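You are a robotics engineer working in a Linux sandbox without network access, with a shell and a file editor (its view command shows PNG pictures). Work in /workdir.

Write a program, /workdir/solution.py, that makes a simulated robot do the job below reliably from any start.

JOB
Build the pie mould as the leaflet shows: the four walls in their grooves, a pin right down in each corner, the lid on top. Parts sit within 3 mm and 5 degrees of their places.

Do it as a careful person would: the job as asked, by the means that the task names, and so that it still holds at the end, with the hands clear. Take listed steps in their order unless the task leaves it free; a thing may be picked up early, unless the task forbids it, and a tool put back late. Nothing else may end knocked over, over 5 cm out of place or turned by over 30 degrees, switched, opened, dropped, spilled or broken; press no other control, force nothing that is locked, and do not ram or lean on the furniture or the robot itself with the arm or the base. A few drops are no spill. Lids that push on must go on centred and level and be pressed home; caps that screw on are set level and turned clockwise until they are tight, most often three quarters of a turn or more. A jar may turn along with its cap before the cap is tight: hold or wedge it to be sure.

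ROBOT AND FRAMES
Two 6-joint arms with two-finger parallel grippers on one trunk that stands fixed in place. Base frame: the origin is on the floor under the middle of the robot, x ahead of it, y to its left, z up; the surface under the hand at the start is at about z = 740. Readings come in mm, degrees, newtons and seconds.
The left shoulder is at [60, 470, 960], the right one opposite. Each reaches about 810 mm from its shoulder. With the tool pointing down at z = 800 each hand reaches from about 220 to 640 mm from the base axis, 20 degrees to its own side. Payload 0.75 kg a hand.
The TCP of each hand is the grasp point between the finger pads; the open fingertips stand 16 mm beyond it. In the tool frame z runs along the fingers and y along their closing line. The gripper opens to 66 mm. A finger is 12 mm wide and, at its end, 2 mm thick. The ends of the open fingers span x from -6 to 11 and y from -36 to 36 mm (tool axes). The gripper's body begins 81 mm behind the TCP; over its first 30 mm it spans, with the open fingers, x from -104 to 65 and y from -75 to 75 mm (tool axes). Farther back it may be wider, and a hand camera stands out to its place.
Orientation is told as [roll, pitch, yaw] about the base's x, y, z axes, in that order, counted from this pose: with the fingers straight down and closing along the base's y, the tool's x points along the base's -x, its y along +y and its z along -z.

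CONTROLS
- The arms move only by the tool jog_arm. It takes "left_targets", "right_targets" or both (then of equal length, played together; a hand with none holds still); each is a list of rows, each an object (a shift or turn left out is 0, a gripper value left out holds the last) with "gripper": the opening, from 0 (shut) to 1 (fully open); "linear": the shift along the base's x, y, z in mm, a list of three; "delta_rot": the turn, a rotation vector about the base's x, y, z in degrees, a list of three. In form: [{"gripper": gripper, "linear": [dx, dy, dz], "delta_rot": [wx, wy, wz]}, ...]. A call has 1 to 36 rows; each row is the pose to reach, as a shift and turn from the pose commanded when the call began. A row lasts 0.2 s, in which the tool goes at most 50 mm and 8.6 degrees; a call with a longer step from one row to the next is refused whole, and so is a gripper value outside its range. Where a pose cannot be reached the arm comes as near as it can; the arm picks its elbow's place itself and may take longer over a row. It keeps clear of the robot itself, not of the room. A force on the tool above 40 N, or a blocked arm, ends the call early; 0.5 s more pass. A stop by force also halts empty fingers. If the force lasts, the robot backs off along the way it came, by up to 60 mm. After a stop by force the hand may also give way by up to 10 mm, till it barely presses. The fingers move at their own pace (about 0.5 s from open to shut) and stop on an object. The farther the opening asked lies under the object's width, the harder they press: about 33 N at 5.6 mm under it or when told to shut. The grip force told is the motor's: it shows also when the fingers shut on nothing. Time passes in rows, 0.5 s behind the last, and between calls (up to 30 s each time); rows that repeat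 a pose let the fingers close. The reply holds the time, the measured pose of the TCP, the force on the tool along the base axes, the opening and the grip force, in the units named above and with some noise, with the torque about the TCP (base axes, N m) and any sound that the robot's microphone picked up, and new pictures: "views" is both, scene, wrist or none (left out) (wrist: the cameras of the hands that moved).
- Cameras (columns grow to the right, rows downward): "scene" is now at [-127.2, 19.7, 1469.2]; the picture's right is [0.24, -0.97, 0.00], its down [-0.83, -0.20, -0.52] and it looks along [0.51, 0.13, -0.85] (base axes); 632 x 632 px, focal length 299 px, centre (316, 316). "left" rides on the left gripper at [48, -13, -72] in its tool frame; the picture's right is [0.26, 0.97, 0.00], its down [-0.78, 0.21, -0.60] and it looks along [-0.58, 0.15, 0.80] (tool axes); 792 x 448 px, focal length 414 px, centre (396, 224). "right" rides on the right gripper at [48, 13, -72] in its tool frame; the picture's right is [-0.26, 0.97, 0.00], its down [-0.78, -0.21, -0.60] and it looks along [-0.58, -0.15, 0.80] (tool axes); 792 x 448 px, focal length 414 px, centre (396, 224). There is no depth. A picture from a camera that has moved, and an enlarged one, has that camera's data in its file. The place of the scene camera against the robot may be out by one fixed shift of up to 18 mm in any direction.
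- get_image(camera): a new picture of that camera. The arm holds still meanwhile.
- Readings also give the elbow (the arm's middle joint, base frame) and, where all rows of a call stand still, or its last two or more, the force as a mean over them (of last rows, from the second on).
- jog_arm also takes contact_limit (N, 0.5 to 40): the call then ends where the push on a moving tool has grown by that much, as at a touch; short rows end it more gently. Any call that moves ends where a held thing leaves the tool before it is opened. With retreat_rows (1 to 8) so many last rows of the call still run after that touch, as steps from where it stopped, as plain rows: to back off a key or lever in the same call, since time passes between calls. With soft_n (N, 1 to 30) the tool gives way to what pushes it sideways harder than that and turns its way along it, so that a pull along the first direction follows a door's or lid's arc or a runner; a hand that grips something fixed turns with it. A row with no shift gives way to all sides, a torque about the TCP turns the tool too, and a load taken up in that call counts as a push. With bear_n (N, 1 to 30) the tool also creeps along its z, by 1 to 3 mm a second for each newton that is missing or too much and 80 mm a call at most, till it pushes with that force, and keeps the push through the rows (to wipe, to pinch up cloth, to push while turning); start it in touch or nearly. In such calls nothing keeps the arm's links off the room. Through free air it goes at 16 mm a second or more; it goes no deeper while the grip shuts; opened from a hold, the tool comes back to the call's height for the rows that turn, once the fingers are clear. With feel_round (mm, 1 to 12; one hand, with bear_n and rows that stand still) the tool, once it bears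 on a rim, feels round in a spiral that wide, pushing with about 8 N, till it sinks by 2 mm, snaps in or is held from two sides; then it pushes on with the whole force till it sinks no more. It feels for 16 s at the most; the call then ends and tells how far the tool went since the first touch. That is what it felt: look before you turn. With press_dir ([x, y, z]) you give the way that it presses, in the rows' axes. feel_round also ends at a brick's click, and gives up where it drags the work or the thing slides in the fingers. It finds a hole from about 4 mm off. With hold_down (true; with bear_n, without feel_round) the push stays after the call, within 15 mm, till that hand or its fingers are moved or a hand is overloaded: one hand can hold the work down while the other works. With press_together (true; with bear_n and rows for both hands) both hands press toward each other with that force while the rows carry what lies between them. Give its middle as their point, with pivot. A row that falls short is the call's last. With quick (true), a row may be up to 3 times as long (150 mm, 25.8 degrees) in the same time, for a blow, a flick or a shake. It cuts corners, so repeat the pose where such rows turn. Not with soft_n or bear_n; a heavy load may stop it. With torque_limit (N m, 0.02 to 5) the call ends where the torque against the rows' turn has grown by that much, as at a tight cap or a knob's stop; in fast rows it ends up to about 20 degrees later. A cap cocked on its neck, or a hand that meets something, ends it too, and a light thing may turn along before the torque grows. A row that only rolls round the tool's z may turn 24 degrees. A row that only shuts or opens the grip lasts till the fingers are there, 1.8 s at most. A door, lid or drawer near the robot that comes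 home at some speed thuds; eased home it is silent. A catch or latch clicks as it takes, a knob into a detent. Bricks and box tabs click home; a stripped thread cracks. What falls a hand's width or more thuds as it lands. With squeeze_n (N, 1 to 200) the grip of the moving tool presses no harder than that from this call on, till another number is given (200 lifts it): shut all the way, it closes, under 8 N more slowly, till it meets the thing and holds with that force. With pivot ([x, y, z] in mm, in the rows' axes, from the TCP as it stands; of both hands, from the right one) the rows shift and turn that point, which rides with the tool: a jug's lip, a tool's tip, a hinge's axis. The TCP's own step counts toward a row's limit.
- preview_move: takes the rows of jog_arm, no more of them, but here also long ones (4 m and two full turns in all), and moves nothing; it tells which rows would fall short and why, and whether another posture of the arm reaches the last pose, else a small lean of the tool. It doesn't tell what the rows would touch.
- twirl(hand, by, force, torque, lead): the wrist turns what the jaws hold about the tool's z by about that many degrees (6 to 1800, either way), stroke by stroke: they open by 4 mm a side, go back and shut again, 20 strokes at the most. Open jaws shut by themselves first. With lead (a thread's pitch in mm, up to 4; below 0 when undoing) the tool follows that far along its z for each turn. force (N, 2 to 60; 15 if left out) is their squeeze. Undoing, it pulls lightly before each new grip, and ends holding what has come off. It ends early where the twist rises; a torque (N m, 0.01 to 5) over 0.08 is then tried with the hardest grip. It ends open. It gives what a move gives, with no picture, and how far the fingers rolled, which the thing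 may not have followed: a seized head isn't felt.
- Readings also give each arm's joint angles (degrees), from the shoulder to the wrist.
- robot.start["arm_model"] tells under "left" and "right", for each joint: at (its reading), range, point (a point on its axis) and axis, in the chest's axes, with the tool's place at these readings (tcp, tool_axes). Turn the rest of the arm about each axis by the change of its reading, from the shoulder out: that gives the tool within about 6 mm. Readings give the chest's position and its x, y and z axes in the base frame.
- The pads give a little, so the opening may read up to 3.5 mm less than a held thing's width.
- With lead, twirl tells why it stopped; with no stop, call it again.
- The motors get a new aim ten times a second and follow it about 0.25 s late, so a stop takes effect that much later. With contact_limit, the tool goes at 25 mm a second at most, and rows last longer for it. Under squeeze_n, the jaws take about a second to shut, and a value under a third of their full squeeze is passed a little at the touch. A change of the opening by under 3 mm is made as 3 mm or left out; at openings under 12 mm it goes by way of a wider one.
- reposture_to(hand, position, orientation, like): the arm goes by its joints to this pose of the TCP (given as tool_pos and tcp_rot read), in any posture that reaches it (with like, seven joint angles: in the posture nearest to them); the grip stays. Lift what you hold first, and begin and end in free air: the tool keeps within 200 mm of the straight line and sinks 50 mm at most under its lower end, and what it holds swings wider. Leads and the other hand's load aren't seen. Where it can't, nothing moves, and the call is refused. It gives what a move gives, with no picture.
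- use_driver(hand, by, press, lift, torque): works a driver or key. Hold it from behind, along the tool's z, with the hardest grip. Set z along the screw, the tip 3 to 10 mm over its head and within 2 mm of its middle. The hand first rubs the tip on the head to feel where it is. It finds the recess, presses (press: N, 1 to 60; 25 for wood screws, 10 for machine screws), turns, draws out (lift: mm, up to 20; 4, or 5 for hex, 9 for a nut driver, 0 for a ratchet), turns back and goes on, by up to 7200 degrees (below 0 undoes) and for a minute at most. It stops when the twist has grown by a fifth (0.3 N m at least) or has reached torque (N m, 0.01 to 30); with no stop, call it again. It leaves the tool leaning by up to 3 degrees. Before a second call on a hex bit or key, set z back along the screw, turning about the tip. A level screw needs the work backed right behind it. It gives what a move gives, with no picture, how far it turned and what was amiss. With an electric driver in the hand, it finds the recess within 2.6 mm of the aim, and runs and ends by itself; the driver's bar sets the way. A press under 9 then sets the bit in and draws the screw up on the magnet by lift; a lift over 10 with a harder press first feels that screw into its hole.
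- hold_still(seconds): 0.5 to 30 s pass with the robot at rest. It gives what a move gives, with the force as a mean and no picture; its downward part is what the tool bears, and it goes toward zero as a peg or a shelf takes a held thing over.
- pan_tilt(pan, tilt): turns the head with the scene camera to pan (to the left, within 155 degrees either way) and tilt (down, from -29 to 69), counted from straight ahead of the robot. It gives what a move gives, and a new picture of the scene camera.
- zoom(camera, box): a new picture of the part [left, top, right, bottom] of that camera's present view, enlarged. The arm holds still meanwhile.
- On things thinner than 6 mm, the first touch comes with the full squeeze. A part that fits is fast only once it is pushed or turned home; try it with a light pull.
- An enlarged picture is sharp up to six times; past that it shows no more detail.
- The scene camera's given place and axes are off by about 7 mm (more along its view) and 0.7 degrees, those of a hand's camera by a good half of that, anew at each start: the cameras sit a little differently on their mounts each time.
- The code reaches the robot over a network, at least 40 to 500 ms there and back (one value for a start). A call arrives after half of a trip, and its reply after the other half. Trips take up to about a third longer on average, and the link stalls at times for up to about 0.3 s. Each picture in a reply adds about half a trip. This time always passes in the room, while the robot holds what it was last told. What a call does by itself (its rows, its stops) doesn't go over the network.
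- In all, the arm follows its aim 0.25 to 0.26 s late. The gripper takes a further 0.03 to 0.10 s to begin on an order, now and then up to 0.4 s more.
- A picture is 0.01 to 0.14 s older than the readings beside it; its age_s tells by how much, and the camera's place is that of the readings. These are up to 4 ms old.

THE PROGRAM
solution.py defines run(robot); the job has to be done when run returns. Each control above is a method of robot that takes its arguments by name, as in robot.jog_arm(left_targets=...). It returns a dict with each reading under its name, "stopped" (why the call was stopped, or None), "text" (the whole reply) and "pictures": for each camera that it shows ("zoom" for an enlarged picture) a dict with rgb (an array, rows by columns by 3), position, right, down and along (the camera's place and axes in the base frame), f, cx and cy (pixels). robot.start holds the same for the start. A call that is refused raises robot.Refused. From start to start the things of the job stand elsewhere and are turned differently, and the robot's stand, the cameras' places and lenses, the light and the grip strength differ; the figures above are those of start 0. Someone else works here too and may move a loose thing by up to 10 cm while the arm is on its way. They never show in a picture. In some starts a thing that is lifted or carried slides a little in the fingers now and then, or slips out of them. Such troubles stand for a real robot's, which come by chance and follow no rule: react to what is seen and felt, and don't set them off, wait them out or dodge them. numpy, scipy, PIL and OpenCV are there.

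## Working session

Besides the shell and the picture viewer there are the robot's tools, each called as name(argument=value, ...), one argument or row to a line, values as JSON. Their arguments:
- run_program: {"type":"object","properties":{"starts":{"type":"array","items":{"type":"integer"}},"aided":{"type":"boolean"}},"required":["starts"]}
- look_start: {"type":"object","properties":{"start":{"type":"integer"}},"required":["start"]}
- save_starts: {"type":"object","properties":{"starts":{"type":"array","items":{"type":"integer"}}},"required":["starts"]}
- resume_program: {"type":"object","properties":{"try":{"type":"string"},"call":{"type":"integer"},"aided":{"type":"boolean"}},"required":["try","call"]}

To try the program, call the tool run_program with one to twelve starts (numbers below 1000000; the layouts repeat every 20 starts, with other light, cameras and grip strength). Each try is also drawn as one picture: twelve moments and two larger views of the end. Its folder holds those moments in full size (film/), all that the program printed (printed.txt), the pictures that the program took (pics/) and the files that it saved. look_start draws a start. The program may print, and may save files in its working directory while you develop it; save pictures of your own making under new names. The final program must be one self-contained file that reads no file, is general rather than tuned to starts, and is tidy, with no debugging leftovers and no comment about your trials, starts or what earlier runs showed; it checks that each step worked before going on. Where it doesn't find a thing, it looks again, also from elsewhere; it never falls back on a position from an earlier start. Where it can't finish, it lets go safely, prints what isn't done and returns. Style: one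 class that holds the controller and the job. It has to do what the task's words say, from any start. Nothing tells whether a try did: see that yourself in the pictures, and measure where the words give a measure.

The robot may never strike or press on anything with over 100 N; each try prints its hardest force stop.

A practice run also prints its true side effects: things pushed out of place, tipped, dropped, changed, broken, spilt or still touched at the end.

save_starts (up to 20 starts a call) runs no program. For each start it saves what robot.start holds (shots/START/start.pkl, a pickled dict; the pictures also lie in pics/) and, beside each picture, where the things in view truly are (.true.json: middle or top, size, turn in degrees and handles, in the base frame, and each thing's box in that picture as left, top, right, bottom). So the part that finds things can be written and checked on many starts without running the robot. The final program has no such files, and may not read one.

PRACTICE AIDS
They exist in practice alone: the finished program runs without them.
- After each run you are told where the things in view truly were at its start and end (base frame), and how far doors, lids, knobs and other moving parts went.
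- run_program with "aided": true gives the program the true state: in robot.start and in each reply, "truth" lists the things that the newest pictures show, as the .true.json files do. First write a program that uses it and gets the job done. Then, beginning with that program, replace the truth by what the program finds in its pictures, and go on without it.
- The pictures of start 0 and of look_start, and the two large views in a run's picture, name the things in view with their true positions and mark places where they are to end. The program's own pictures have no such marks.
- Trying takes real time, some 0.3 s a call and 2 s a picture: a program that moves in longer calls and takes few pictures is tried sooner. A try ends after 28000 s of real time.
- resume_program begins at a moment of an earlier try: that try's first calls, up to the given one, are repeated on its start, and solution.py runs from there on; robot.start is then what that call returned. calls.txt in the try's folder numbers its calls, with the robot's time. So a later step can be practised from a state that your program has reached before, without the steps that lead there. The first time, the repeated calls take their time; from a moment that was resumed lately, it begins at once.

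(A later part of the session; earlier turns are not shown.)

```bash
cd /workdir; cat dev/src/b_est.py
```

```text
# ---------------------------------------------------------------- grasps and viewpoints

STILL, UP = np.eye(4), np.array([0, 0, 1.0])
WALLS = ('long', 'short')
TURNS = {'long': (0, 180), 'short': (0, 180), 'pin': range(0, 360, 15), 'lid': (0, 180)}
RISE = {'long': 10, 'short': 10, 'pin': 65, 'lid': 15}     # from its seat till a part is free
# how a part may have stirred since it was seen: at rest (own axes), in the fingers (tool axes)
STIR = {'long': (1, 1, 1, 0.5, 3, 0.5), 'short': (1, 1, 1, 1, 4, 1), 'pin': (1, 1, 3, 1, 1, 0),
        'lid': (2, 2, 1, 1, 1, 1.5), 'base': (0.7, 0.7, 0, 0, 0, 0.4),
        'held': (3.5, 0.3, 3.5, 1, 3, 0.5)}
# ways out of a tight place: mm straight up, back along the fingers, and up by the shoulder joint
DETOURS = [(0, 0, 0), (30, 0, 0), (0, 50, 0), (0, 0, 45), (65, 0, 0), (0, 0, 85), (0, 110, 0),
           (110, 0, 0), (0, 0, 140), (70, 90, 0), (0, 0, 250), (0, 120, 250)]
DRIFT = np.array([0.6, 0.6, 0.6, 0.16, 0.16, 0.16])        # what the arm model leaves unexplained


def raised(T, height):
    return pose(height * UP) @ T


def way_out(T, aloft):
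    """The direction in which fingers leave a grip: upward in their own plane, or straight back."""
    up = UP - T[2, 1] * T[:3, 1]
    return -T[:3, 2] if aloft or T[2, 2] > -0.35 else up / norm(up)


def grasp_at(spot, axes, width, cost, depth=6, family=None, spare=False):
    """A grip whose fingertips pass a spot of the part by that depth.

    Grips of one family differ only by the part's symmetry; those without one cannot set the
    part in. A spare one leaves room for the other hand to take over.
    """
    T = pose(spot) @ axes @ pose((0, 0, depth - 6) - PAD)
    return Record(T=T, width=width, gap=width + (20 if depth == 6 else 11), cost=cost, depth=depth,
                  family=family, spare=spare, back=carry(T, (0, 0, -90)))


def wall_grasps(kind):
    half, knuckle, heights, pitch = (90, 18, (60,), 10) if kind == 'long' else (40, 54.2, (61, 65), 7)
    bulges = model(PIECES[kind][1:])
    for side, roll in itertools.product((-1, 1), (0, 180)):
        on_plate = [grasp_at((0, side * y, z), tool_axes(90 * side, tilt, roll), 3,
                             (y / (6.4 + half / 4.2)) ** 2 + (z - heights[0]) / 3 + (tilt / 35) ** 2,
                             family=(y, z, tilt, roll), spare=y < -half / 3 and tilt > 20)
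                    for y in range(-pitch * (half // 13), half - 18 - half // 9, pitch)
                    for z in heights for tilt in range(0, 66, 5)]
        on_plate += [grasp_at((0, side * y, 11), TOOL_DOWN @ tool_axes(90 * side, tilt, roll), 3, 6,
                              spare=True)
                     for y in (19 - half, 0) for tilt in range(0, 91, 15)]
        yield from (g for g in on_plate if clearance(finger_model(3), g.T, bulges, STILL) > 1)
        for tilt in range(-45, 66, 10) if kind == 'short' else ():
            yield grasp_at((0, -side * half, 61), tool_axes(90 * side, tilt, roll), 11,
                           6 + (tilt / 35) ** 2, spare=True)
        for face, slant in itertools.product((-90, 90), range(-10, 51, 10)):      # a knuckle's ends
            axes = spin(2, face * side * slant / 90) @ spin(1, face) @ spin(2, 90 + roll)
            yield grasp_at((0, side * (half + 3), knuckle), axes, 36, 6 + (slant / 30) ** 2, depth=3)


def pin_grasps():
    for heading, roll in itertools.product(TURNS['pin'], (0, 180)):
        for depth, tilt in [(6, tilt) for tilt in range(0, 66, 5)] + [(3, t) for t in range(40, 101, 5)]:
            yield grasp_at((0, 0, 74), tool_axes(heading, tilt, roll), 13, 6 - depth + (tilt / 45) ** 2
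                           if depth < 6 else (tilt / 35) ** 2, depth,
                           family=(depth, tilt, roll) if tilt <= 70 else None)
        for tilt in range(40, 131, 15):
            yield grasp_at((0, 0, 45), tool_axes(heading, tilt, roll), 4, 5, depth=3, spare=True)


def lid_grasps():
    for heading, tilt, roll in itertools.product(range(0, 360, 15), range(0, 66, 5), (0, 180)):
        yield grasp_at((0, 0, 33), tool_axes(heading, tilt, roll), 27, (tilt / 35) ** 2,
                       family=(heading % 180, tilt, roll))


@functools.lru_cache(None)
def grasps(kind):
    return list(wall_grasps(kind) if kind in WALLS else pin_grasps() if kind == 'pin' else lid_grasps())


def attitudes(kind, anyhow):
    """Turns in which a part may rest: flat or upright, or else propped up in any way."""
    tilts, rolls = {'pin': (84.6,), 'lid': (0,), 'base': (0,)}.get(kind, (0, 90)), (0,)
    if anyhow and kind != 'base':
        tilts = range(10, 50 if kind == 'lid' else 171, 16)
        rolls = (0,) if kind == 'pin' else range(0, 180, 18)
    return [spin(2, turn) @ spin(1, tilt) @ spin(2, roll) for tilt in tilts for roll in rolls
            for turn in range(-90, 270 if tilt else 90, 10 if anyhow else 7)]


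def viewpoint(hand, target, distance, heading, tilt):
    """The tool pose from which its camera sees the target between the fingertips."""
    axes = tool_axes(heading, tilt, 0)
    return pose(target - carry(axes @ MOUNTS[hand], (0, -0.1 * distance, distance))) @ axes


def cheapest(options, surcharge, patience=np.inf):
    """The least total of a (cost, ...) option and its surcharge, and that option or None.

    Surcharges are slow to reckon; the search ends after so many that were no better.
    """
    least, best, waited = np.inf, None, 0
    for cost, *option in sorted(options, key=lambda option: option[0]):
        if cost >= least or best and waited > patience:
            break
        total = cost + surcharge(*option)
        waited += 1
        if total < least:
            least, best, waited = total, option, 0
    return least, best


class MouldBuilder:
    """The estimate of the scene, the control of the arms and the job."""

    def __init__(self, robot):
        self.robot = robot
        self.random = np.random.default_rng(0)
        self.lenses = {camera: make_view(camera, picture)
                       for camera, picture in robot.start['pictures'].items()}
        # Each frame is parent @ before @ (six numbers of the state) @ after.
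        self.tree = {'stand': ('kit', STILL, pose((-500, 0, -752))),
                     'scene camera': ('stand', STILL, STILL)}
        spreads = {'stand': (100, 100, 3, 0.1, 0.1, 6), 'scene camera': (10, 10, 12, 0.7, 0.7, 0.7)}
        for hand, side in HANDS.items():
            for name, parent, before, spread in (
                    (' base', 'stand', pose((60, -470 * side, 960)), (4, 4, 4, 0.1, 0.1, 0.1)),
                    (' joints', hand + ' base', STILL, (0.8, 0.8, 0.8, 2, 2, 2.5)),
                    ('', hand + ' joints', STILL, DRIFT),
                    (' camera', hand, MOUNTS[hand], (3, 3, 7, 0.3, 0.3, 0.3))):
                self.tree[hand + name], spreads[hand + name] = (parent, before, STILL), spread
        for part in PARTS:
            self.tree[part] = ('kit', PARTS[part].home, STILL)
            spreads[part] = (0.3, 0.3, 0, 0, 0, 0.1) if part == 'base' else (1, 1, 0.2, 0.7, 0.7, 0.7)
        self.block = {name: slice(6 * i, 6 * i + 6) for i, name in enumerate(self.tree)}
        self.x = np.zeros(6 * len(self.tree))
        self.P = np.diag(np.concatenate([spreads[name] for name in self.tree]) ** 2.0)
        self.q, self.gap, self.aim = {}, {}, {}
        self.lost, self.sighted = set(), []
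        self.tries, self.nudges = Counter(), Counter()
        self.lead = {hand: np.array([-FRICTION, FRICTION]) for hand in HANDS}
        self.read(robot.start)

    # ------------------------------------------------------------ the estimate

    def frame(self, name, x=None):
        """The pose of a frame of the tree in the kit's frame."""
        if name == 'kit':
            return STILL
        parent, before, after = self.tree[name]
        own = (self.x if x is None else x)[self.block[name]]
        if name.endswith(' joints'):
            hand = name.split()[0]
            return self.frame(parent, x) @ links(hand, self.q[hand] + own)[-1]
        return self.frame(parent, x) @ before @ pose(own[:3], own[3:]) @ after

    def motion(self, name, x):
        """How a frame moves for each number of the state."""
        J = np.zeros((6, len(x)))
        while name != 'kit':
            parent, before, _ = self.tree[name]
            own, columns = x[self.block[name]], J[:, self.block[name]]
            T = self.frame(parent, x) @ before
            if name.endswith(' joints'):
                hand = name.split()[0]
                columns[:] = twists(*joint_lines(hand, T @ links(hand, self.q[hand] + own)))
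            else:
                columns[:3, :3] = T[:3, :3]
                T = T @ pose(own[:3], own[3:])
                columns[:, 3:] = twists(T[:3, 3], T[:3, :3].T)
            name = parent
        return J

    def doubt(self, name, spread, keep=1.0):
        """Keeps that share of what is known of a frame's own numbers, and adds a spread."""
        block = self.block[name]
        self.x[block] *= keep
        self.P[block] *= keep
        self.P[:, block] *= keep
        self.P[block, block] += np.diag(np.square(spread))

    def attach(self, part, parent, spread, T=None):
        """Lets a part rest on the kit or ride with a hand; the spread is about its foot or the grip."""
        local = inv(self.frame(parent)) @ (self.frame(part) if T is None else T)
        before = pose(PAD) if parent in HANDS else local
        self.tree[part] = (parent, before, inv(before) @ local)
        self.doubt(part, spread, keep=0)

    def holder(self, part):
        parent = self.tree[part][0]
        return parent if parent in HANDS else None

    def known(self, without=None):
        return [part for part in PARTS if part != without and part not in self.lost]

    def seat(self, part):
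        return self.frame('base') @ PARTS[part].seat

    def middle(self, part):
        return carry(self.frame(part), self.shape(part).centre)

    def read(self, reply):
        """Takes over the joint angles (from the TCP, which reads more finely) and the openings."""
        for hand, side in HANDS.items():
            T = pose(np.subtract(reply[hand + '_tool_pos'], (60, -470 * side, 960)))
            T[:3, :3] = Rotation.from_euler('xyz', reply[hand + '_tcp_rot'], degrees=True).as_matrix()
            q = joints_for(hand, T @ TOOL_DOWN, 1 if reply[hand + '_joint angles'][5] >= 0 else -1)
            turned = norm(q - self.q.get(hand, q))
            keep = np.exp(-(turned + min(2 * turned, 2)) / 80)
            self.doubt(hand, DRIFT * np.sqrt(1 - keep ** 2), keep)
            self.q[hand], self.gap[hand] = q, reply[hand + '_finger_gap']

    def tool_at(self, hand, q):
        """Where the tool truly is at these joint readings."""
        drift = self.x[self.block[hand]]
        return (self.frame(hand + ' base') @ links(hand, q + self.x[self.block[hand + ' joints']])[-1]
                @ pose(drift[:3], drift[3:]))

    def solve(self, hand, T):
        """The joint readings at which the tool truly is at T."""
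        drift = self.x[self.block[hand]]
        local = inv(self.frame(hand + ' base')) @ T @ inv(pose(drift[:3], drift[3:]))
        return joints_for(hand, local) - self.x[self.block[hand + ' joints']]

    def arm_bodies(self, hand, q=None, gap=None):
        """Fingers, palm, forearm and upper arm, each as (model, pose)."""
        q = self.q[hand] if q is None else q
        gap = self.gap[hand] if gap is None else gap
        frames = self.frame(hand + ' base') @ links(hand, q + self.x[self.block[hand + ' joints']])
        tool = self.tool_at(hand, q)
        return [(finger_model(max(round(gap), 0)), tool), (palm_model(hand), tool),
                (FORE, frames[2]), (UPPER, frames[1])]

    def shape(self, name):
        return KIT if name == 'kit' else FINGERTIPS if name in HANDS else MODELS[PARTS[name].kind]

    # ------------------------------------------------------------ seeing

    def take(self, camera, point=None, scale=0.45):
        """A picture; enlarged round the point to about so many mm a pixel, if one is given."""
        lens = self.lenses[camera]
        if point is not None:
            local = carry(inv(self.frame(camera + ' camera')), point)
            zoom = min(6, local[2] / lens.f / scale)
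            if zoom > 1.2:
                half = lens.size / 2 / zoom
                middle = np.clip(pixels(lens, local), half, lens.size - half)
                corners = np.r_[middle - half, middle + half].round().astype(int).tolist()
                return make_view(camera, self.robot.zoom(camera=camera, box=corners)['pictures']['zoom'])
        return make_view(camera, self.robot.get_image(camera=camera)['pictures'][camera])

    def samples(self, view, names, x, step=5, margin=-3):
        """Points on the visible edges of the named frames' models."""
        camera = self.frame(view.camera + ' camera', x)
        blockers = [(self.shape(name), self.frame(name, x))
                    for name in dict.fromkeys(['kit', *self.known(), *names])]
        blockers += self.arm_bodies('left') + self.arm_bodies('right')
        owners, points, directions = [], [], []
        for i, name in enumerate(names):
            M = inv(camera) @ self.frame(name, x)
            lines = carry(M, outline(self.shape(name), inv(M)[:3, 3]))
            spots, along = spread_along(view, lines, step, margin)
            owners.append(np.full(len(spots), i))
            points.append(spots)
            directions.append(along)
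        owners, points, directions = map(np.concatenate, (owners, points, directions))
        seen = np.ones(len(points), bool)
        for shape, T in blockers if view.camera not in names else ():
            M = inv(T) @ camera
            seen[seen] = ~hidden(shape, M[:3, 3], carry(M, points[seen]))
        return Record(view=view, names=names, x=x, owners=owners[seen], points=points[seen],
                      directions=directions[seen], spots=pixels(view, points[seen]),
                      normals=image_normals(view, points[seen], directions[seen]))

    def moved(self, sample, x):
        """The sample's spots and normals at another state."""
        points, directions = sample.points.copy(), sample.directions.copy()
        camera = sample.view.camera + ' camera'
        old, new = self.frame(camera, sample.x), inv(self.frame(camera, x))
        for i, name in enumerate(sample.names):
            M, own = new @ self.frame(name, x) @ inv(self.frame(name, sample.x)) @ old, sample.owners == i
            points[own], directions[own] = carry(M, points[own]), directions[own] @ M[:3, :3].T
        return pixels(sample.view, points), image_normals(sample.view, points, directions)

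    def slopes(self, sample, x):
        """How far each spot moves along its normal for each number of the state."""
        camera = sample.view.camera + ' camera'
        T, depth = self.frame(camera, sample.x), sample.points[:, 2:]
        inward = (sample.normals * sample.points[:, :2]).sum(1, keepdims=True) / depth
        pull = (np.c_[sample.normals, -inward] * sample.view.f / depth) @ T[:3, :3].T
        lever = np.c_[pull, np.cross(carry(T, sample.points), pull)]
        J = -lever @ self.motion(camera, x)
        for i, name in enumerate(sample.names):
            J[sample.owners == i] += lever[sample.owners == i] @ self.motion(name, x)
        return J

    def posterior(self, x, J, offsets, weights):
        """State and covariance, given offsets measured from where the spots lie at x."""
        live = np.flatnonzero(np.abs(J).max(0) > 1e-9)
        J, P = J[:, live], self.P[np.ix_(live, live)]
        information = J.T @ (J * weights[:, None])
        gain = self.P[:, live] @ inv(np.eye(len(live)) + information @ P)
        return (self.x + gain @ (J.T @ (weights * (offsets + J @ (x - self.x)[live]))),
                self.P - gain @ information @ self.P[live])

    def guesses(self, view, names, most):
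        """States, drawn from the estimate's spread, at which the models lie well on the view."""
        sample = self.samples(view, names, self.x, step=7, margin=20)
        if len(sample.spots) < 15:
            return []
        draws = 1.2 * self.random.standard_normal((most, len(self.x))) @ np.linalg.cholesky(
            self.P + 1e-8 * np.eye(len(self.x))).T
        trial = np.array([self.moved(sample, self.x + draw)[0] - sample.spots for draw in draws[:20]])
        shifts = trial.mean(1)
        narrow, wide = np.sqrt(np.abs(np.linalg.eigvalsh(shifts.T @ shifts / len(shifts))))
        warp = (trial - shifts[:, None]).std()
        if wide + warp < 1.5:
            return []
        radius = np.clip(2.5 * narrow + 2, 4, 56)
        left_over = max(0, 1 - radius / (2.5 * wide))
        found = []
        for draw in draws[:int(20 + 6 * (warp + left_over * wide / 3) ** 2)]:
            spots, normals = self.moved(sample, self.x + draw)
            back = (sample.spots - spots).mean(0) * (1 - left_over)
            merit, shift = best_shift(view, spots + back, normals, radius)
            found.append((merit, self.x + draw, spots + back + shift))
        states, taken = [], []
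        for _, x, wanted in sorted(found, key=lambda guess: -guess[0]):
            if all(norm(wanted - other, axis=1).mean() > 2 for other in taken):
                for _ in range(2):
                    offsets = ((wanted - self.moved(sample, x)[0]) * sample.normals).sum(1)
                    x = self.posterior(x, self.slopes(sample, x), offsets, np.full(len(offsets), 0.1))[0]
                states.append(x)
                taken.append(wanted)
            if len(states) == 5:
                break
        return states

    def refine(self, views, names, x):
        """Draws the models' edges onto those in the views, starting at the state x."""
        for blurs in ((3, 2.5, 2, 1.5, 1.2, 1), (1.3, 1, 1)):
            samples = [s for s in (self.samples(view, names, x) for view in views) if len(s.spots)]
            if not samples:
                return Record(merit=-np.inf, quality=0, count=0)
            J = np.concatenate([self.slopes(sample, x) for sample in samples])
            peaks, strengths = map(np.concatenate, zip(*(
                edge_peaks(s.view, s.spots, s.normals) for s in samples)))
            rough = np.concatenate([0.12 * s.view.f / s.points[:, 2] for s in samples])
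            origin = x
            for blur in np.repeat(blurs, 2):
                variance = blur ** 2 + rough ** 2
                miss = peaks - (J @ (x - origin))[:, None]
                shares = strengths * np.exp(-miss ** 2 / (2 * variance[:, None]))
                support = shares.sum(1) + 1e-9
                x, P = self.posterior(origin, J, (shares * peaks).sum(1) / support,
                                      support / (support + 0.15) / (3 * variance))
        scores = np.log1p(support / 0.15)
        surprise = (x - self.x) @ np.linalg.solve(self.P + 1e-8 * np.eye(len(x)), x - self.x)
        return Record(x=x, P=(P + P.T) / 2, quality=scores.mean(), count=len(scores),
                      merit=(scores - 0.6).sum() - 0.7 * surprise)

    def best_fit(self, views, names, most):
        starts = [self.x] + [x for view in views for x in self.guesses(view, names, most)]
        return max((self.refine(views, names, x) for x in starts), key=lambda result: result.merit)

    def fit(self, views, names, need=0.9, most=400):
        """Updates the estimate from the views, if the named models are there to be seen."""
        best = self.best_fit(views, names, most)
        good = best.quality > need and best.count >= 20 and best.merit > 0
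        if good:
            self.x, self.P = best.x, best.P
        return good

    def landmarks(self, without=None):
        """The kit and the parts that lie at well-known places on it."""
        return ['kit'] + [part for part in self.known(without) if not self.holder(part)
                          and np.trace(self.P[self.block[part], self.block[part]][:3, :3]) < 9]

    def look(self, part, scale=0.45):
        """Pictures from the cameras that see the part, each fitted to the things round it."""
        middle, views = self.middle(part) - 25 * UP * bool(self.holder(part)), []
        for camera, lens in self.lenses.items():
            seen = self.samples(lens, [part], self.x, step=2)
            if camera == 'scene' or 2 * seen.points[:, 2].sum() / lens.f > 50:
                views.append(self.take(camera, middle, scale))
                self.fit(views[-1:], self.landmarks(without=part))
        return views

    def locate(self, part, views=None):
        """Finds where a part is now, in the fingers or at rest; False if it does not show there."""
        views, held = views or self.look(part), self.holder(part)
        stir, P = np.array(STIR['held' if held else PARTS[part].kind]), self.P.copy()
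        for widen in [1, 3] + [(1, 1, 1, 1, 12, 1)] * bool(held):
            self.doubt(part, stir * widen)
            if self.fit(views, [part], need=1.1):
                return True
        self.P = P
        return False

    def require(self, part):
        if not self.locate(part):
            raise RuntimeError(f'the {part} is not where it was')

    def review(self, parts, views):
        """Locates parts at rest anew; one that should show well and does not counts as lost."""
        for part in parts:
            shown = sum(len(self.samples(view, [part], self.x).spots) for view in views)
            if shown > 40 and not self.locate(part, views) and shown > 120:
                self.lost.add(part)

    def unexplained(self, view):
        """The view without the edges of the things whose places are known."""
        mask = np.ones(view.gx.shape, np.float32)
        for spot in self.samples(view, self.landmarks(), self.x, step=2).spots:
            cv2.circle(mask, spot.astype(int).tolist(), 2, 0, -1)
        return Record(**{**vars(view), 'maps': None, 'gx': view.gx * mask, 'gy': view.gy * mask})

    def sightings(self, view, part, turns, reach):
        """The poses on the board, round its last place, at which a part best matches the view."""
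        shape, camera, found = self.shape(part), self.frame(view.camera + ' camera'), []
        places = self.middle(part)[:2] + list(itertools.product(range(-reach, reach + 1, 75), repeat=2))
        for place, turn in itertools.product(places, turns):
            T = pose((*place - carry(turn, shape.centre)[:2], -carry(turn, shape.corners)[:, 2].min())) @ turn
            M = inv(camera) @ T
            eye, middle = inv(M)[:3, 3], carry(M, shape.centre)
            points, along = spread_along(view, carry(M, outline(shape, eye)), 6, 40)
            seen = ~hidden(shape, eye, carry(inv(M), points))
            if seen.sum() > 15 and middle[2] > 100:
                merit, shift = best_shift(view, pixels(view, points[seen]),
                                          image_normals(view, points[seen], along[seen]),
                                          min(100, 48 * view.f / middle[2]))
                ray = camera[:3, :3] @ np.append(pixels(view, middle) + shift - view.centre, view.f)
                drop = carry(T, shape.centre) - camera[:3, 3]
                found.append((merit / np.sqrt(seen.sum()), pose(ray * drop[2] / ray[2] - drop) @ T))
        best = []
        for _, T in sorted(found, key=lambda sighting: -sighting[0]):
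            if len(best) < 8 and all(norm(carry(T - other, shape.corners), axis=1).mean() > 10
                                     for other in best):
                best.append(T)
        return best

    def scan(self, views, part, anyhow, reach):
        """Tries a lost part where it was, at its places in the kit, and all round."""
        kind, last, views = PARTS[part].kind, self.frame(part), [self.unexplained(v) for v in views]
        near, loose = np.add(STIR[kind], 1), (5, 5, 0, 0, 0, 3) if kind == 'base' else (5,) * 6
        trials = [(25, T, near, []) for T in (last, PARTS[part].home, self.seat(part))]
        for view in views:
            for T in self.sightings(view, part, attitudes(kind, anyhow), reach):
                trials.append((0, T, loose, []))
                if anyhow:
                    trials.append((0, T, (25, 25, 25, 5, 5, 5), [view]))
        x, P, tree, best = self.x, self.P, dict(self.tree), (10, None)
        things = self.obstacles('left', part, other_arm=False)
        for bonus, T, spread, first_views in trials:
            self.x, self.P = x.copy(), P.copy()
            self.attach(part, 'kit', spread, T)
            if first_views and self.fit(first_views, [part]):
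                self.doubt(part, (0.5,) * 6)
            result = self.best_fit(views, [part], 150)
            if result.quality > 1.15 and result.count >= 20:
                T = self.frame(part, result.x)
                touching = kind == 'base' or -3 < min(clearance(MODELS[kind], T, *thing) for thing in things) < 4
                repeats = sum(norm((T - earlier)[:3, 3]) < 8 for earlier in self.sighted)
                score = touching * (bonus + (result.quality - 1) * result.count) / (1 + repeats / 2)
                best = max(best, (score, T), key=lambda trial: trial[0])
        self.x, self.P, self.tree = x, P, tree
        if best[1] is not None:
            self.lost.discard(part)
            self.sighted.append(best[1])
            self.attach(part, 'kit', STIR['base'] if kind == 'base' else (1,) * 6, best[1])
            self.fit(views, [part])

    def find_kit(self):
        """Finds the kit with the head camera, which then stays as it is."""
        for pan, widen in ((0, 0), (25, 40), (-25, 40), (0, 80)):
            reply = self.robot.pan_tilt(pan=pan, tilt=50)
            picture = reply['pictures']['scene']
            u, _, v = np.linalg.svd(np.c_[picture['right'], picture['down'], picture['along']])
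            given = pose(picture['position'])
            given[:3, :3] = u @ v
            self.tree['scene camera'] = ('stand', given, STILL)
            self.doubt('stand', (widen, widen, 0, 0, 0, widen / 2))
            if (self.fit([make_view('scene', picture)], ['kit', *PARTS], need=0.7, most=2500)
                    and self.fit([self.take('scene', (-40, 0, 0), 1.2)], ['kit', *PARTS], need=1.2)):
                return
        raise RuntimeError('the kit is not to be seen')
```

```bash
cd /workdir; cat dev/src/c_move.py
```

```text
    # ------------------------------------------------------------ moving

    def take_command(self, hand):
        """Sets the arm's command, which the rows count from, to where the arm is."""
        aim = self.q[hand] - sag(hand, self.q[hand])
        T = pose((60, -470 * HANDS[hand], 960)) @ links(hand, aim)[-1]
        angles = Rotation.from_matrix((T @ TOOL_DOWN)[:3, :3]).as_euler('xyz', degrees=True)
        self.aim[hand] = self.q[hand]
        self.read(self.robot.reposture_to(hand=hand, position=T[:3, 3].tolist(),
                                          orientation=angles.tolist(),
                                          like=np.insert(aim, 2, 0).tolist()))
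        self.aim[hand] = aim

    def send(self, hand, aims, gap=None):
        """Plays joint commands, one a row."""
        steps, last = [], self.aim[hand]
        for aim in aims:
            count = 1 + int(self.distance(hand, last, aim) / 43)
            steps += list(np.linspace(last, aim, count + 1)[1:])
            last = aim
        for chunk in np.array_split(steps, 1 + (len(steps) - 1) // 36):
            origin = links(hand, self.aim[hand])[-1]
            rows = [{'linear': (T[:3, 3] - origin[:3, 3]).tolist(),
                     'delta_rot': turn_of(T @ inv(origin)).tolist(),
                     **({} if gap is None else {'gripper': gap / OPEN})}
                    for T in (links(hand, aim)[-1] for aim in chunk)]
            reply = self.robot.jog_arm(**{hand + '_targets': rows})
            self.aim[hand] = chunk[-1]
            self.read(reply)
            if reply['stopped']:
                self.take_command(hand)
                raise RuntimeError(f'the {hand} arm was stopped: {reply["stopped"]}')

    @staticmethod
    def distance(hand, q_from, q_to):
        """The length of a step in mm, with a degree of turn counted as several."""
        step = inv(links(hand, q_from)[-1]) @ links(hand, q_to)[-1]
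        return max(norm(step[:3, 3]), 5.2 * norm(turn_of(step)), 4 * np.abs(q_to - q_from).max())

    def drive(self, hand, path, free=True):
        """Follows joint readings, one a row, leading each joint by its friction; then rests.

        How far a move through free air falls short or long corrects those leads.
        """
        lead, aims = self.lead[hand], []
        for last, q in zip([self.q[hand], *path], path):
            push = np.clip((q - last) / 0.01, -1, 1)
            rest = q - sag(hand, q) + lead.mean(0)
            aims.append(rest + push * (lead[1] - lead[0]) / 2)
        self.send(hand, aims + [aims[-1]] * 2 + [rest])
        if free:
            miss = np.clip(path[-1] - self.q[hand], -0.5, 0.5)
            lead += miss * (0.25 * np.abs(push) + 0.06 * np.outer((-1, 1), push))

    def rest(self, hand, gap=None, rows=1):
        """Takes the load off the joints where they are, and moves the fingers if asked."""
        self.send(hand, [self.q[hand] - sag(hand, self.q[hand]) + self.lead[hand].mean(0)] * rows, gap)

    def grip(self, hand, gap):
        if abs(gap - self.gap[hand]) > 1.5:
            self.rest(hand, gap, rows=5)

    def slide(self, hand, T, speed=5.0, free=True):
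        """Moves the tool in a straight line, at so many mm a row and slower at the end."""
        start = self.frame(hand)
        length = max(norm(T[:3, 3] - start[:3, 3]), 3 * norm(turn_of(inv(start) @ T)), 1e-3)
        left = [length]
        while left[-1] > 0:
            left.append(max(0, left[-1] - min(speed, 0.7 + 0.3 * left[-1])))
        path = [self.solve(hand, blend(start, T, 1 - rest / length)) for rest in left[1:]]
        if any((q < LOWEST - 4).any() or (q > HIGHEST + 4).any() for q in path):
            raise RuntimeError(f'the {hand} arm does not reach')
        self.drive(hand, path, free)
        if T[2, 3] < start[2, 3] - 3 and self.frame(hand)[2, 3] > T[2, 3] + 9:
            raise RuntimeError(f'something is in the way of the {hand} hand')

    def settle(self, hand, T, point, tolerance=(1.1, 1.1, 3.5), free=True):
        """Brings a point that rides with the tool to where it is with the tool at T."""
        for _ in range(5):
            if norm(carry(self.frame(hand) - T, point) / tolerance) < 1:
                return
            self.slide(hand, T, free=free)

    def obstacles(self, hand, without=None, other_arm=True):
        things = [(ROOM, STILL), (KIT, STILL)]
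        things += [(self.shape(part), self.frame(part)) for part in self.known(without)
                   if self.holder(part) != hand]
        things += [(COLUMN, self.frame(side + ' base')) for side in HANDS]
        return things + (self.arm_bodies(OTHER[hand]) if other_arm else [])

    def room(self, hand, q, obstacles):
        """The clearance of the arm, and of what it holds, at these joint readings."""
        bodies = self.arm_bodies(hand, q)[:3]
        to_there = bodies[0][1] @ inv(self.frame(hand))
        bodies += [(self.shape(part), to_there @ self.frame(part))
                   for part in PARTS if self.holder(part) == hand]
        return min(clearance(*body, *thing) for body in bodies for thing in obstacles)

    def route(self, hand, goal):
        """Joint readings, one a row, along a clear way to the goal; slow where it is tight."""
        obstacles, ends = self.obstacles(hand), (self.q[hand], goal)
        places = [self.tool_at(hand, q) for q in ends]
        rooms = [self.room(hand, q, obstacles) for q in ends]
        if rooms[1] < 0:
            raise RuntimeError(f'the {hand} hand has no room at its goal')

        def via(end, up=0, back=0, swing=0):
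            q = self.solve(hand, raised(places[end], up) @ pose((0, 0, -back))) if up or back else ends[end]
            return q - (0, swing / 11, 0, 0, 0, 0)

        @functools.lru_cache(None)
        def leg(first, second, margin):
            a, b = via(*first), via(*second)
            if any(any(stop[1:]) and strain(q) == np.inf for stop, q in ((first, a), (second, b))):
                return None
            coarse = np.linspace(a, b, 6)
            length = sum(self.distance(hand, *pair) for pair in zip(coarse, coarse[1:]))
            path = np.linspace(a, b, 2 + int(length / 14))
            speeds = np.zeros(len(path))
            for i in self.random.permutation(len(path)):
                room, at = self.room(hand, path[i], obstacles), self.tool_at(hand, path[i])[:3, 3]
                if room < min(margin, *(0.7 * near - 1 + margin / 70 * max(0, norm(at - place[:3, 3]) - 35)
                                        for near, place in zip(rooms, places))):
                    return None
                speeds[i] = np.clip(0.7 * room, 6, 36)
            return path, speeds

        for margin in (22, 10):
            for out, home in sorted(itertools.product(DETOURS, DETOURS), key=np.sum):
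                stops = [(0, 0, 0, 0), (0, *out), (1, *home), (1, 0, 0, 0)]
                legs = [(*pair, margin) for pair in zip(stops, stops[1:]) if pair[0] != pair[1]]
                if all(leg(*piece) for piece in sorted(legs, key=lambda piece: piece[1][0] - piece[0][0])):
                    return [q for piece in legs for q in self.paced(hand, *leg(*piece))]
        raise RuntimeError(f'the {hand} arm has no clear way')

    def paced(self, hand, path, speeds):
        """The path in steps of about those speeds, with a gentle start and end."""
        along = np.cumsum([0] + [self.distance(hand, a, b) for a, b in zip(path, path[1:])])
        marks = [0]
        while len(marks) < 2 or marks[-1] < along[-1]:
            done = marks[-1]
            marks.append(done + min(np.interp(done, along, speeds), 8 + 0.7 * done,
                                    2 + 0.5 * (along[-1] - done)))
        return np.transpose([np.interp(marks[1:], along, column) for column in np.transpose(path)])

    def travel(self, hand, T):
        goal = self.solve(hand, T)
        if strain(goal) == np.inf:
            raise RuntimeError(f'the {hand} arm does not reach')
        self.drive(hand, self.route(hand, goal))

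    def calibrate(self, hand):
        """Learns the errors of the hand's camera mount and joints from its own pictures."""
        self.grip(hand, OPEN)
        side, visited = HANDS[hand], []
        for distance in (340, 280, 240, 220):
            here, options = self.q[hand], []
            for target, heading, tilt in itertools.product(
                    ((-90, -200 * side, 20), (-10, 0, 10), (-70, 170 * side, 20)),
                    range(0, 360, 30), (-55, -30, -5, 15)):
                T = viewpoint(hand, target, distance, heading, tilt)
                self.q[hand] = self.solve(hand, T)
                J = self.motion(hand + ' joints', self.x)
                J = np.r_[J[:3] + np.cross(J[3:].T, T[:3, 3]).T, J[3:] / RAD] / DRIFT[:, None]
                gain = np.linalg.slogdet(np.eye(6) + J @ self.P @ J.T)[1]
                if all(norm(self.q[hand] - q) > 40 for q in visited):
                    options.append((strain(self.q[hand]) / 3 - gain + norm(self.q[hand] - here) / 200, T))
            self.q[hand] = here
            obstacles = self.obstacles(hand)
            _, choice = cheapest(options, lambda T: np.where(
                self.room(hand, self.solve(hand, T), obstacles) > distance / 5, 0, np.inf))
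            self.travel(hand, choice[0])
            visited.append(self.q[hand])
            view = self.take(hand)
            self.fit([view], [hand], need=1.2, most=1500)
            self.fit([view], self.landmarks())
```

```bash
cd /workdir; cat dev/src/d_job.py
```

```text
    # ------------------------------------------------------------ planning

    def effort(self, hand, *tools):
        """The cost of the postures for these tool poses, of which the first counts most."""
        costs = [strain(self.solve(hand, T)) for T in tools]
        return (costs[0] + np.max(costs, 0)) / 2

    def crowding(self, hand, T, gap, obstacles, touch=0):
        """The cost of how near the hand is to things with the tool at T."""
        fingers, *rest = [min(clearance(*body, *thing) for thing in obstacles)
                          for body in self.arm_bodies(hand, self.solve(hand, T), gap)[:3]]
        if fingers + touch < 0 or min(rest) < 2:
            return np.inf
        return 1 / (fingers + touch + 1) + 20 / min(rest)

    def outward(self, part):
        """A short wall comes in from outside, between the round knuckles, which guide it."""
        side = np.sign(PARTS[part].seat[1, 3]) if PARTS[part].kind == 'short' else 0
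        return side * self.frame('base')[:3, 1]

    def seatings(self, hand, part, grasp, seat):
        """Ways (cost, pose of the part, last pose of the tool) to set a part on its seat.

        A long wall beyond the reach of an upright grip goes in leaning toward the arm and is
        pushed upright between the loosened fingers.
        """
        kind = PARTS[part].kind
        toward = np.sign(carry(inv(seat), self.frame(hand + ' base')[:3, 3])[0])
        hover = pose((RISE[kind] + 20) * UP + 18 * self.outward(part))
        for lean in (0, 6, 9, 12, 15, 18) if kind == 'long' else (0,):
            goal, last = seat @ spin(1, toward * lean), seat @ grasp
            cost = self.effort(hand, goal @ grasp, hover @ goal @ grasp)
            if lean and cost < np.inf:
                pad = carry(grasp, PAD)
                last = seat @ pose(pad - (2 * toward, 0, 0), (0, toward * (lean + 7), 0)) @ pose(-pad) @ grasp
                cost += 3 + lean / 3 + self.effort(hand, last) / 2
            if cost < np.inf:
                yield cost, goal, last

    def access(self, hand, part, grasp, things):
        """The cost of how tight the way to a grip on a part at rest is."""
        at, cost = self.frame(part), 0
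        T, things = at @ grasp.T, things + [(self.shape(part), at)]
        for back in (0, 15, 35):
            if cost < np.inf:
                cost = max(cost, self.crowding(hand, pose(back * way_out(T, False)) @ T, grasp.gap,
                                               things, touch=(6 - grasp.depth) / 2))
        return cost

    def plan(self, part):
        """The next legs of a part's way: one hand's to the seat, or two in relay by a station."""
        kind, at, holder = PARTS[part].kind, self.frame(part), self.holder(part)
        things = {hand: self.obstacles(hand, part, other_arm=False) for hand in HANDS}
        families, starts = {}, []
        for grasp in grasps(kind):
            families.setdefault(grasp.family, []).append(grasp)
        if holder:
            T, width = inv(at) @ self.frame(holder), max(3, round(self.gap[holder]))
            families[holder] = [grasp_at((0, 0, 0), spin(2, turn) @ T @ pose(PAD), width, 0, family=holder)
                                for turn in TURNS[kind]]
            starts = [(0, holder, families[holder][0])]
        for hand in () if holder else HANDS:
            tools = at @ np.array([grasp.T for grasp in grasps(kind)])
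            whim = min(self.tries[part] - 1, 3) * self.random.random(len(tools))
            starts += [(cost + grasp.cost, hand, grasp) for cost, grasp in zip(
                whim + self.effort(hand, tools, raised(tools, 50)), grasps(kind)) if cost < np.inf]

        def start(hand, grasp):
            return 0 if holder else self.access(hand, part, grasp, things[hand])

        @functools.lru_cache(None)
        def finish(hand, family):
            """The cost of the best way to the seat with such a grip, and the tool's pose there."""
            ways = [(cost, grasp, goal) for grasp in (families[family] if family else ())
                    for cost, goal, _ in self.seatings(hand, part, grasp.T, self.seat(part))]
            cost, best = cheapest(ways, lambda grasp, goal: self.crowding(
                hand, goal @ grasp.T, grasp.gap, things[hand] + [(MODELS[kind], goal)]))
            return cost, best and best[1] @ best[0].T

        def whole_way(hand, grasp):
            cost = finish(hand, grasp.family)[0]
            return cost + start(hand, grasp) if cost < np.inf else cost

        cost, direct = cheapest(starts, whole_way)
        if cost > 18:
            starts = [(a + start(hand, grasp), hand, grasp) for a, hand, grasp in starts]
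            ends = [(grasp.cost + min(finish(hand, grasp.family)[0], 30 if grasp.spare else np.inf),
                     hand, grasp) for hand in HANDS for grasp in grasps(kind)]
            legs = self.relay(part, starts, ends, things, cost)
            if legs:
                return legs
        if not direct:
            raise RuntimeError(f'no hand can bring the {part} to its place')
        hand, grasp = direct
        return [Record(hand=hand, grasp=grasp, tools=[at @ grasp.T, finish(hand, grasp.family)[1]])]

    def relay(self, part, starts, ends, things, limit):
        """The best two legs from one of the starts to one of the ends, if there are cheap enough."""
        kind, pairs = PARTS[part].kind, []
        fees, stations = map(np.array, zip(*self.stations(part)))
        for giver, taker in itertools.product(HANDS, repeat=2):
            seconds = [(b, grasp) for b, hand, grasp in ends if hand == taker and b < limit]
            if not seconds or giver == taker and kind != 'lid':
                continue
            costs = np.array([b + fees + self.effort(taker, stations @ grasp.T) / 2
                              for b, grasp in seconds], np.float32)
            backs = np.array([grasp.back for _, grasp in seconds])
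            for a, hand, first in starts:
                if hand == giver and a < limit:
                    totals = costs + (a + self.effort(giver, stations @ first.T) / 2).astype(np.float32)
                    apart = (norm(backs - first.back, axis=1) > 125) | (kind == 'lid')
                    pairs += [(totals[i, k], giver, first, taker, seconds[i][1], stations[k])
                              for i, k in enumerate(totals.argmin(1)) if apart[i] and totals[i, k] < limit]

        def meeting(giver, first, taker, second, station):
            apart = np.inf if kind == 'lid' else min(
                clearance(mine, first.T, theirs, second.T)
                for mine in (finger_model(first.width), palm_model(giver))
                for theirs in (finger_model(second.width), palm_model(taker)))
            if apart < 7:
                return np.inf
            return 30 / apart + sum(self.crowding(hand, station @ grasp.T, grasp.gap, things[hand])
                                    for hand, grasp in ((giver, first), (taker, second)))

        _, best = cheapest(pairs, meeting, patience=300)
        if best:
            giver, first, taker, second, station = best
            return [Record(hand=giver, grasp=first, station=station,
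                           tools=[self.frame(part) @ first.T, station @ first.T]),
                    Record(hand=taker, grasp=second)]

    def stations(self, part):
        """Poses (fee, pose) at which a part can change hands: the lid on the board, others aloft."""
        shape = self.shape(part)
        if part == 'lid':
            things = self.obstacles('left', part, other_arm=False)[1:]
            places = [pose((x, y, 0), (0, 0, turn)) for x in range(-150, 80, 20)
                      for y in range(-260, 261, 40) for turn in range(0, 360, 30)]
            return [(0, T) for T in places
                    if np.all(np.abs(carry(T, shape.corners)[:, :2] + (31, 0)) < (175, 350))
                    and all(clearance(shape, raised(T, 1), *thing) > 0.9
                            and clearance(LID_MARGIN, T, *thing) > 0 for thing in things)]
        x, y = (self.frame('left base') + self.frame('right base'))[:2, 3] / 2
        return [(abs(aside) / 100 + tilt / 80, pose((x + ahead, y + aside, 166 + tilt / 2), (0, 0, turn))
                 @ spin(1, tilt) @ spin(2, roll) @ pose(-shape.centre))
                for ahead in (230, 300, 370) for aside in (-60, 0, 60) for turn in range(0, 360, 30)
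                for tilt in (0, 40, 80) for roll in (range(0, 360, 45) if tilt else (0,))]

    def watch(self, hand, part=None, tools=()):
        """Parks a hand where its camera sees the mould, clear of the other at these tool poses."""
        worker = OTHER[hand]
        postures = [self.solve(worker, raised(T, height)) for T in tools for height in (0, 70)]
        busy = [body for q in postures for body in self.arm_bodies(worker, q)]
        target, options = self.frame('base')[:3, 3] + 50 * UP, []
        for distance, aside, tilt in itertools.product(
                (300, 370, 440, 520, 620), range(-60, 61, 15), (-15, 0, 10, 20)):
            T = viewpoint(hand, target, distance, 90 * HANDS[hand] + aside, tilt)
            q = self.solve(hand, T)
            options.append((strain(q) / 2 + distance / 100 + (aside / 35) ** 2 + abs(tilt - 15) / 15
                            + min(1, norm(q - self.q[hand]) / 10), T))
        things = self.obstacles(hand, other_arm=False)

        def surcharge(T):
            q = self.solve(hand, T)
            room = min(self.room(hand, q, things), 2 * self.room(hand, q, self.arm_bodies(worker)))
            apart = self.room(hand, q, busy) if busy else 200
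            if room < 30 or apart < 35:
                return np.inf
            if not part:
                return 150 / apart
            corners, eye = self.shape(part).corners, (T @ MOUNTS[hand])[:3, 3]
            foot = carry(raised(self.seat(part), RISE[PARTS[part].kind]), corners[corners[:, 2] < 20])
            return 150 / apart + 4 * np.any([hidden(shape, carry(inv(at), eye), carry(inv(at), foot))
                                             for shape, at in busy[-8:-4]], 0).mean()

        _, choice = cheapest(options, surcharge)
        if not choice:
            raise RuntimeError(f'the {hand} hand finds no place to watch from')
        if norm(self.solve(hand, choice[0]) - self.q[hand]) > 4:
            self.travel(hand, choice[0])
        self.grip(hand, OPEN)

    # ------------------------------------------------------------ handling a part

    def reach(self, hand, part, grasp):
        """Looks at a part from close by and brings the open fingers round it."""
        aloft, planned = self.holder(part), self.frame(part)

        def tool(back):
            T = self.frame(part) @ grasp.T
            return pose(back * way_out(T, aloft)) @ T

        self.grip(hand, OPEN)
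        obstacles = self.obstacles(hand)
        stand_off = next((back for back in (45, 65, 90)
                          if self.room(hand, self.solve(hand, tool(back)), obstacles) > 8), 120)
        self.travel(hand, tool(stand_off))
        if not self.locate(part):
            self.travel(hand, tool(stand_off - 15) @ pose((0, 0, -70)))
            self.require(part)
            self.travel(hand, tool(stand_off))
        if np.abs(carry(planned - self.frame(part), self.shape(part).corners)).max() > 14:
            raise RuntimeError(f'the {part} has moved')
        self.grip(hand, grasp.gap)
        self.slide(hand, tool(25), 8)
        shallow = grasp.depth < 6 and not aloft
        self.slide(hand, tool(-shallow), free=not shallow)
        self.settle(hand, tool(-shallow), PAD, (1.6, 1.6, 0.8 * grasp.depth), free=not shallow)

    def pick(self, hand, part, grasp):
        """Takes a part from where it rests, or from the other hand."""
        giver = self.holder(part)
        self.reach(hand, part, grasp)
        self.grip(hand, 0)
        if not max(EMPTY, grasp.width - 8) < self.gap[hand] < grasp.width + 5:
            self.grip(hand, grasp.gap)
            raise RuntimeError(f'the fingers missed the {part}')
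        centred = inv(self.frame(hand)) @ self.frame(part)
        centred[1, 3] -= carry(centred @ grasp.T, PAD)[1]
        self.attach(part, hand, (1, 0.4, 1, 2, 1, 1), self.frame(hand) @ centred)
        if giver:
            self.grip(giver, self.gap[giver] + 20)
            self.slide(giver, self.frame(giver) @ pose((0, 0, -50)), 10)
        else:
            self.slide(hand, raised(self.frame(hand), 30), 7, free=False)
            self.back_off(hand)

    def fetch(self, part):
        """Gets a part into the hand that can set it in."""
        for _ in range(4):
            first, *second = self.plan(part)
            if not self.holder(part):
                self.watch(OTHER[first.hand], None if second else part, first.tools)
                self.pick(first.hand, part, first.grasp)
            if not second:
                return
            if part == 'lid':
                self.insert(part, first.station)
                self.require(part)
            else:
                self.require(part)
                self.travel(first.hand, first.station @ inv(self.frame(part)) @ self.frame(first.hand))
                self.require(part)
                self.pick(second[0].hand, part, second[0].grasp)
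        raise RuntimeError(f'the {part} only goes from hand to hand')

    def mouth(self, part):
        """How far the hole for a pin lies off its place, as the short wall stands now."""
        wall = part.split()[1] + ' short wall'
        self.locate(wall)
        holes = carry(self.frame(wall), [(0, -40, 72), (0, 40, 72)]) - self.seat(part)[:3, 3]
        return min(holes * (1, 1, 0), key=norm)

    def insert(self, part, seat):
        """Lines a held part up over a seat, lowers it, and lets go."""
        hand, kind = self.holder(part), PARTS[part].kind
        things, rise, out = self.obstacles(hand, part, other_arm=False), RISE[kind], self.outward(part)
        grasp = inv(self.frame(part)) @ self.frame(hand)
        _, choice = cheapest(
            [way for turn in TURNS[kind] for way in self.seatings(hand, part, grasp, seat @ spin(2, turn))],
            lambda goal, _: self.crowding(hand, raised(goal, 3) @ grasp, self.gap[hand] + 12, things))
        if not choice:
            raise RuntimeError(f'the {part} cannot be set in with this grip')
        goal, last = choice

        def tool(height, shift=0):
            return pose(height * UP + shift) @ goal @ inv(self.frame(part)) @ self.frame(hand)

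        def line_up(height, shift=0, free=True):
            foot = (inv(self.frame(hand)) @ self.frame(part))[:3, 3]
            self.settle(hand, tool(height, shift), foot, free=free)

        self.watch(OTHER[hand], part, [tool(0)])
        mouth = self.mouth(part) if kind == 'pin' else np.zeros(3)
        self.travel(hand, tool(rise + 22, mouth + 18 * out))
        self.require(part)
        if out.any():
            line_up(rise + 10, 10 * out)
        for _ in range(4):
            line_up(rise + 8, mouth)
            self.require(part)
            if norm((self.frame(part) - pose(mouth) @ goal)[:2, 3]) < 1.4:
                break
        self.slide(hand, tool(rise - 6, mouth), 2, free=False)
        for height in (rise - 12, 19, -2) if kind == 'pin' else (-2,):
            self.slide(hand, tool(height, mouth * (norm(mouth) < 2)), 3, free=False)
        if kind == 'lid':
            line_up(0, free=False)
        self.rest(hand)
        down = tool(0)
        self.attach(part, 'kit', (1,) * 6)
        self.grip(hand, self.gap[hand] + 12)
        if norm(turn_of(inv(goal) @ seat)[:2]) > 1:
            self.slide(hand, last, 1.5, free=False)
            self.attach(part, 'kit', (1, 1, 2, 1, 1, 1), seat)
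        self.withdraw(hand, down, out)

    def withdraw(self, hand, down, lean):
        """Lifts the loosened fingers off; first one of them stands a wall up that leans that way."""
        for nudge in (5, 3) if lean.any() else ():
            self.slide(hand, pose(-nudge * lean) @ down, 1.5)
        self.slide(hand, raised(self.frame(hand), 35), 6)

    def straighten(self, part):
        """Stands up a wall that leans in its groove."""
        kind, at = PARTS[part].kind, self.frame(part)
        seat = min((self.seat(part) @ spin(2, turn) for turn in TURNS[kind]), key=lambda T: norm(T - at))
        things = {hand: self.obstacles(hand, part, other_arm=False) for hand in HANDS}
        _, choice = cheapest(
            [(grasp.cost + self.effort(hand, seat @ grasp.T, raised(at @ grasp.T, 45)), hand, grasp)
             for hand in HANDS for grasp in grasps(kind) if grasp.family],
            lambda hand, grasp: self.access(hand, part, grasp, things[hand])
            + self.crowding(hand, seat @ grasp.T, 24, things[hand]))
        if not choice:
            raise RuntimeError(f'no hand reaches the leaning {part}')
        hand, grasp = choice
        self.watch(OTHER[hand], part, [seat @ grasp.T])
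        self.reach(hand, part, grasp)
        self.grip(hand, 14)
        self.withdraw(hand, seat @ grasp.T, seat[:3, 0] * np.sign(seat[:3, 0] @ at[:3, 2]))
        self.attach(part, 'kit', (1,) * 6, seat)

    def set_down(self, part):
        """Lowers a held part, as it is, onto a free spot of the board and lets go."""
        hand, middle = self.holder(part), self.middle(part)
        bodies = self.arm_bodies(hand)[:2] + [(self.shape(part), self.frame(part))]
        lowest = min(carry(T, shape.corners)[:, 2].min() for shape, T in bodies)
        tools = [pose((x - middle[0], y - middle[1], 30 - lowest)) @ self.frame(hand)
                 for x in range(-140, 81, 40) for y in range(-280, 281, 40)]
        obstacles = self.obstacles(hand)
        _, choice = cheapest(
            [(self.effort(hand, T, raised(T, -30)) + norm(T - self.frame(hand)) / 200, T) for T in tools],
            lambda T: 300 / max(1e-9, self.room(hand, self.solve(hand, T), obstacles) - 15))
        if not choice:
            raise RuntimeError(f'there is no place to put the {part} down')
        self.travel(hand, choice[0])
        self.slide(hand, raised(choice[0], -30), 4, free=False)
        self.attach(part, 'kit', (1,) * 6)
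        self.lost.add(part)
        self.grip(hand, self.gap[hand] + 20)
        self.slide(hand, pose(50 * way_out(choice[0], False)) @ self.frame(hand), 7)

    # ------------------------------------------------------------ setbacks

    def back_off(self, hand, least=0):
        """Draws a hand up, or else back, till it and what it holds are free of things."""
        for step in range(5):
            obstacles, here = self.obstacles(hand), self.frame(hand)
            if step >= least and self.room(hand, self.q[hand], obstacles) > 4:
                return
            ways = [raised(here, 25), here @ pose((0, 0, -25))]
            if self.room(hand, self.q[hand], self.arm_bodies(OTHER[hand])) < 15:
                ways.reverse()
            self.slide(hand, min(ways, key=lambda T: self.effort(hand, T) == np.inf), 7, free=False)

    def recover(self, part):
        """After a setback: notes whether the part has left the fingers, and frees both hands."""
        for hand in HANDS:
            self.rest(hand)
        holder = self.holder(part)
        if not holder or self.gap[holder] < EMPTY:
            self.attach(part, 'kit', (1,) * 6)
            self.lost.add(part)
        for hand in sorted(HANDS, key=lambda hand: hand == holder):
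            self.back_off(hand, least=2 * (hand == holder and part in self.lost))

    def search(self, part):
        """Looks for a lost part with the head and a hand, from one place after another."""
        target = self.middle(part) * (1, 1, 0)
        near, far = sorted(HANDS, key=lambda hand: norm(self.frame(hand + ' base')[:3, 3] - target))
        for hand, distance, anyhow, reach in ((near, 300, False, 150), (near, 280, True, 75),
                                              (far, 380, False, 300), (near, 380, True, 150)):
            self.watch(OTHER[hand])
            obstacles, scene = self.obstacles(hand), self.frame('scene camera')[:3, 3]

            def surcharge(T):
                q = self.solve(hand, T)
                if self.room(hand, q, obstacles) < 50:
                    return np.inf
                ground = target + 60 * np.array(list(itertools.product((-1, 0, 1), (-1, 0, 1), (0,))))
                return 5 * np.any([hidden(shape, carry(inv(at), scene), carry(inv(at), ground))
                                   for shape, at in self.arm_bodies(hand, q)], 0).mean()

            places = [viewpoint(hand, target, distance, heading, tilt)
                      for heading in range(0, 360, 20) for tilt in (-50, -35, -20, 0, 15)]
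            _, choice = cheapest([(self.effort(hand, T) + 4 * (T @ MOUNTS[hand])[2, 2]
                                   + self.random.random(), T) for T in places], surcharge)
            if choice:
                self.travel(hand, choice[0])
                self.grip(hand, OPEN)
            views = [self.take('scene', target, max(0.7, reach / 250)), self.take(hand)]
            for view in views:
                self.fit([view], self.landmarks())
            self.scan(views, part, anyhow, reach)
            if part not in self.lost:
                return self.review([other for other in self.known(part) if not self.fast(other)], views)
        raise RuntimeError(f'the {part} is not to be found')

    # ------------------------------------------------------------ the job

    def misfit(self, part, height):
        """How far a part's point at that height is from its place, sideways and up; its tilt and skew."""
        off = inv(self.seat(part)) @ self.frame(part)
        miss = carry(off, height * UP) - height * UP
        if part in self.lost or self.holder(part):
            return np.full(4, np.inf)
        return np.array([norm(miss[:2]), abs(miss[2]), np.arccos(min(1, off[2, 2])) / RAD,
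                         abs(off[0, 1]) / RAD])

    def seated(self, part):
        """Whether the part was in its place when it was last seen."""
        height, limits = {'pin': (70, (3, 2, 6, np.inf)), 'lid': (20, (2.3, 2, 3, 3))}.get(
            PARTS[part].kind, (36, (2.8, 2, 4, 3)))
        return all(self.misfit(part, height) < limits)

    def grooved(self, part):
        """Whether the part is a wall that stands in its groove, upright or not."""
        return PARTS[part].kind in WALLS and all(self.misfit(part, 0) < (4, 2.5, 15, 4))

    def fast(self, part):
        """Whether the part is a pin that is right down, or a wall that such a pin holds."""
        return any(self.seated(pin) and part.split()[0] in pin.split() and (part == pin or self.grooved(part))
                   for pin in PARTS if PARTS[pin].kind == 'pin')

    def next_part(self):
        """A part in hand, or a lost one, or else the first in the leaflet that needs work."""
        wanting = [part for part in PARTS if not self.seated(part) and not (
            self.grooved(part) and (self.fast(part) or self.nudges[part] >= 3))]
        return min(wanting, key=lambda part: (not self.holder(part), part not in self.lost), default=None)

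    def work_on(self, part):
        if part in self.lost:
            return self.search(part)
        if self.holder(part) and self.tries[part] % 5 == 0:
            return self.set_down(part)
        if self.grooved(part):
            self.nudges[part] += 1
            self.straighten(part)
        else:
            self.fetch(part)
            self.insert(part, self.seat(part))
        self.require(part)
        loose = [wall for wall in self.known(part) if self.grooved(wall) and not self.fast(wall)]
        self.review(['base', *loose], self.look('base', 0.55))

    def assemble(self):
        self.find_kit()
        for hand in HANDS:
            self.take_command(hand)
        for hand in HANDS:
            self.watch(OTHER[hand])
            self.calibrate(hand)
        upset = None
        while upset or self.next_part():
            part = upset or self.next_part()
            self.tries[part] += 1
            if self.tries[part] > 24:
                raise RuntimeError(f'the {part} will not go into its place')
            try:
                if upset:
                    upset = None
                    self.recover(part)
                else:
                    self.work_on(part)
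            except (RuntimeError, self.robot.Refused) as setback:
                print(f'Setback: {setback}.')
                upset = part

    def clear_hands(self):
        """Puts down what is still held and parks both hands away from the mould."""
        for part in filter(self.holder, PARTS):
            self.set_down(part)
        for hand in self.aim:
            self.back_off(hand)
            self.watch(hand)

    def build(self):
        for stage in (self.assemble, self.clear_hands):
            try:
                stage()
            except (RuntimeError, self.robot.Refused) as failure:
                print(f'Stopped: {failure}.')
        undone = [part for part in PARTS if not self.seated(part)]
        print('Not in place: ' + ', '.join(undone) + '.' if undone else 'The mould is built.')
```

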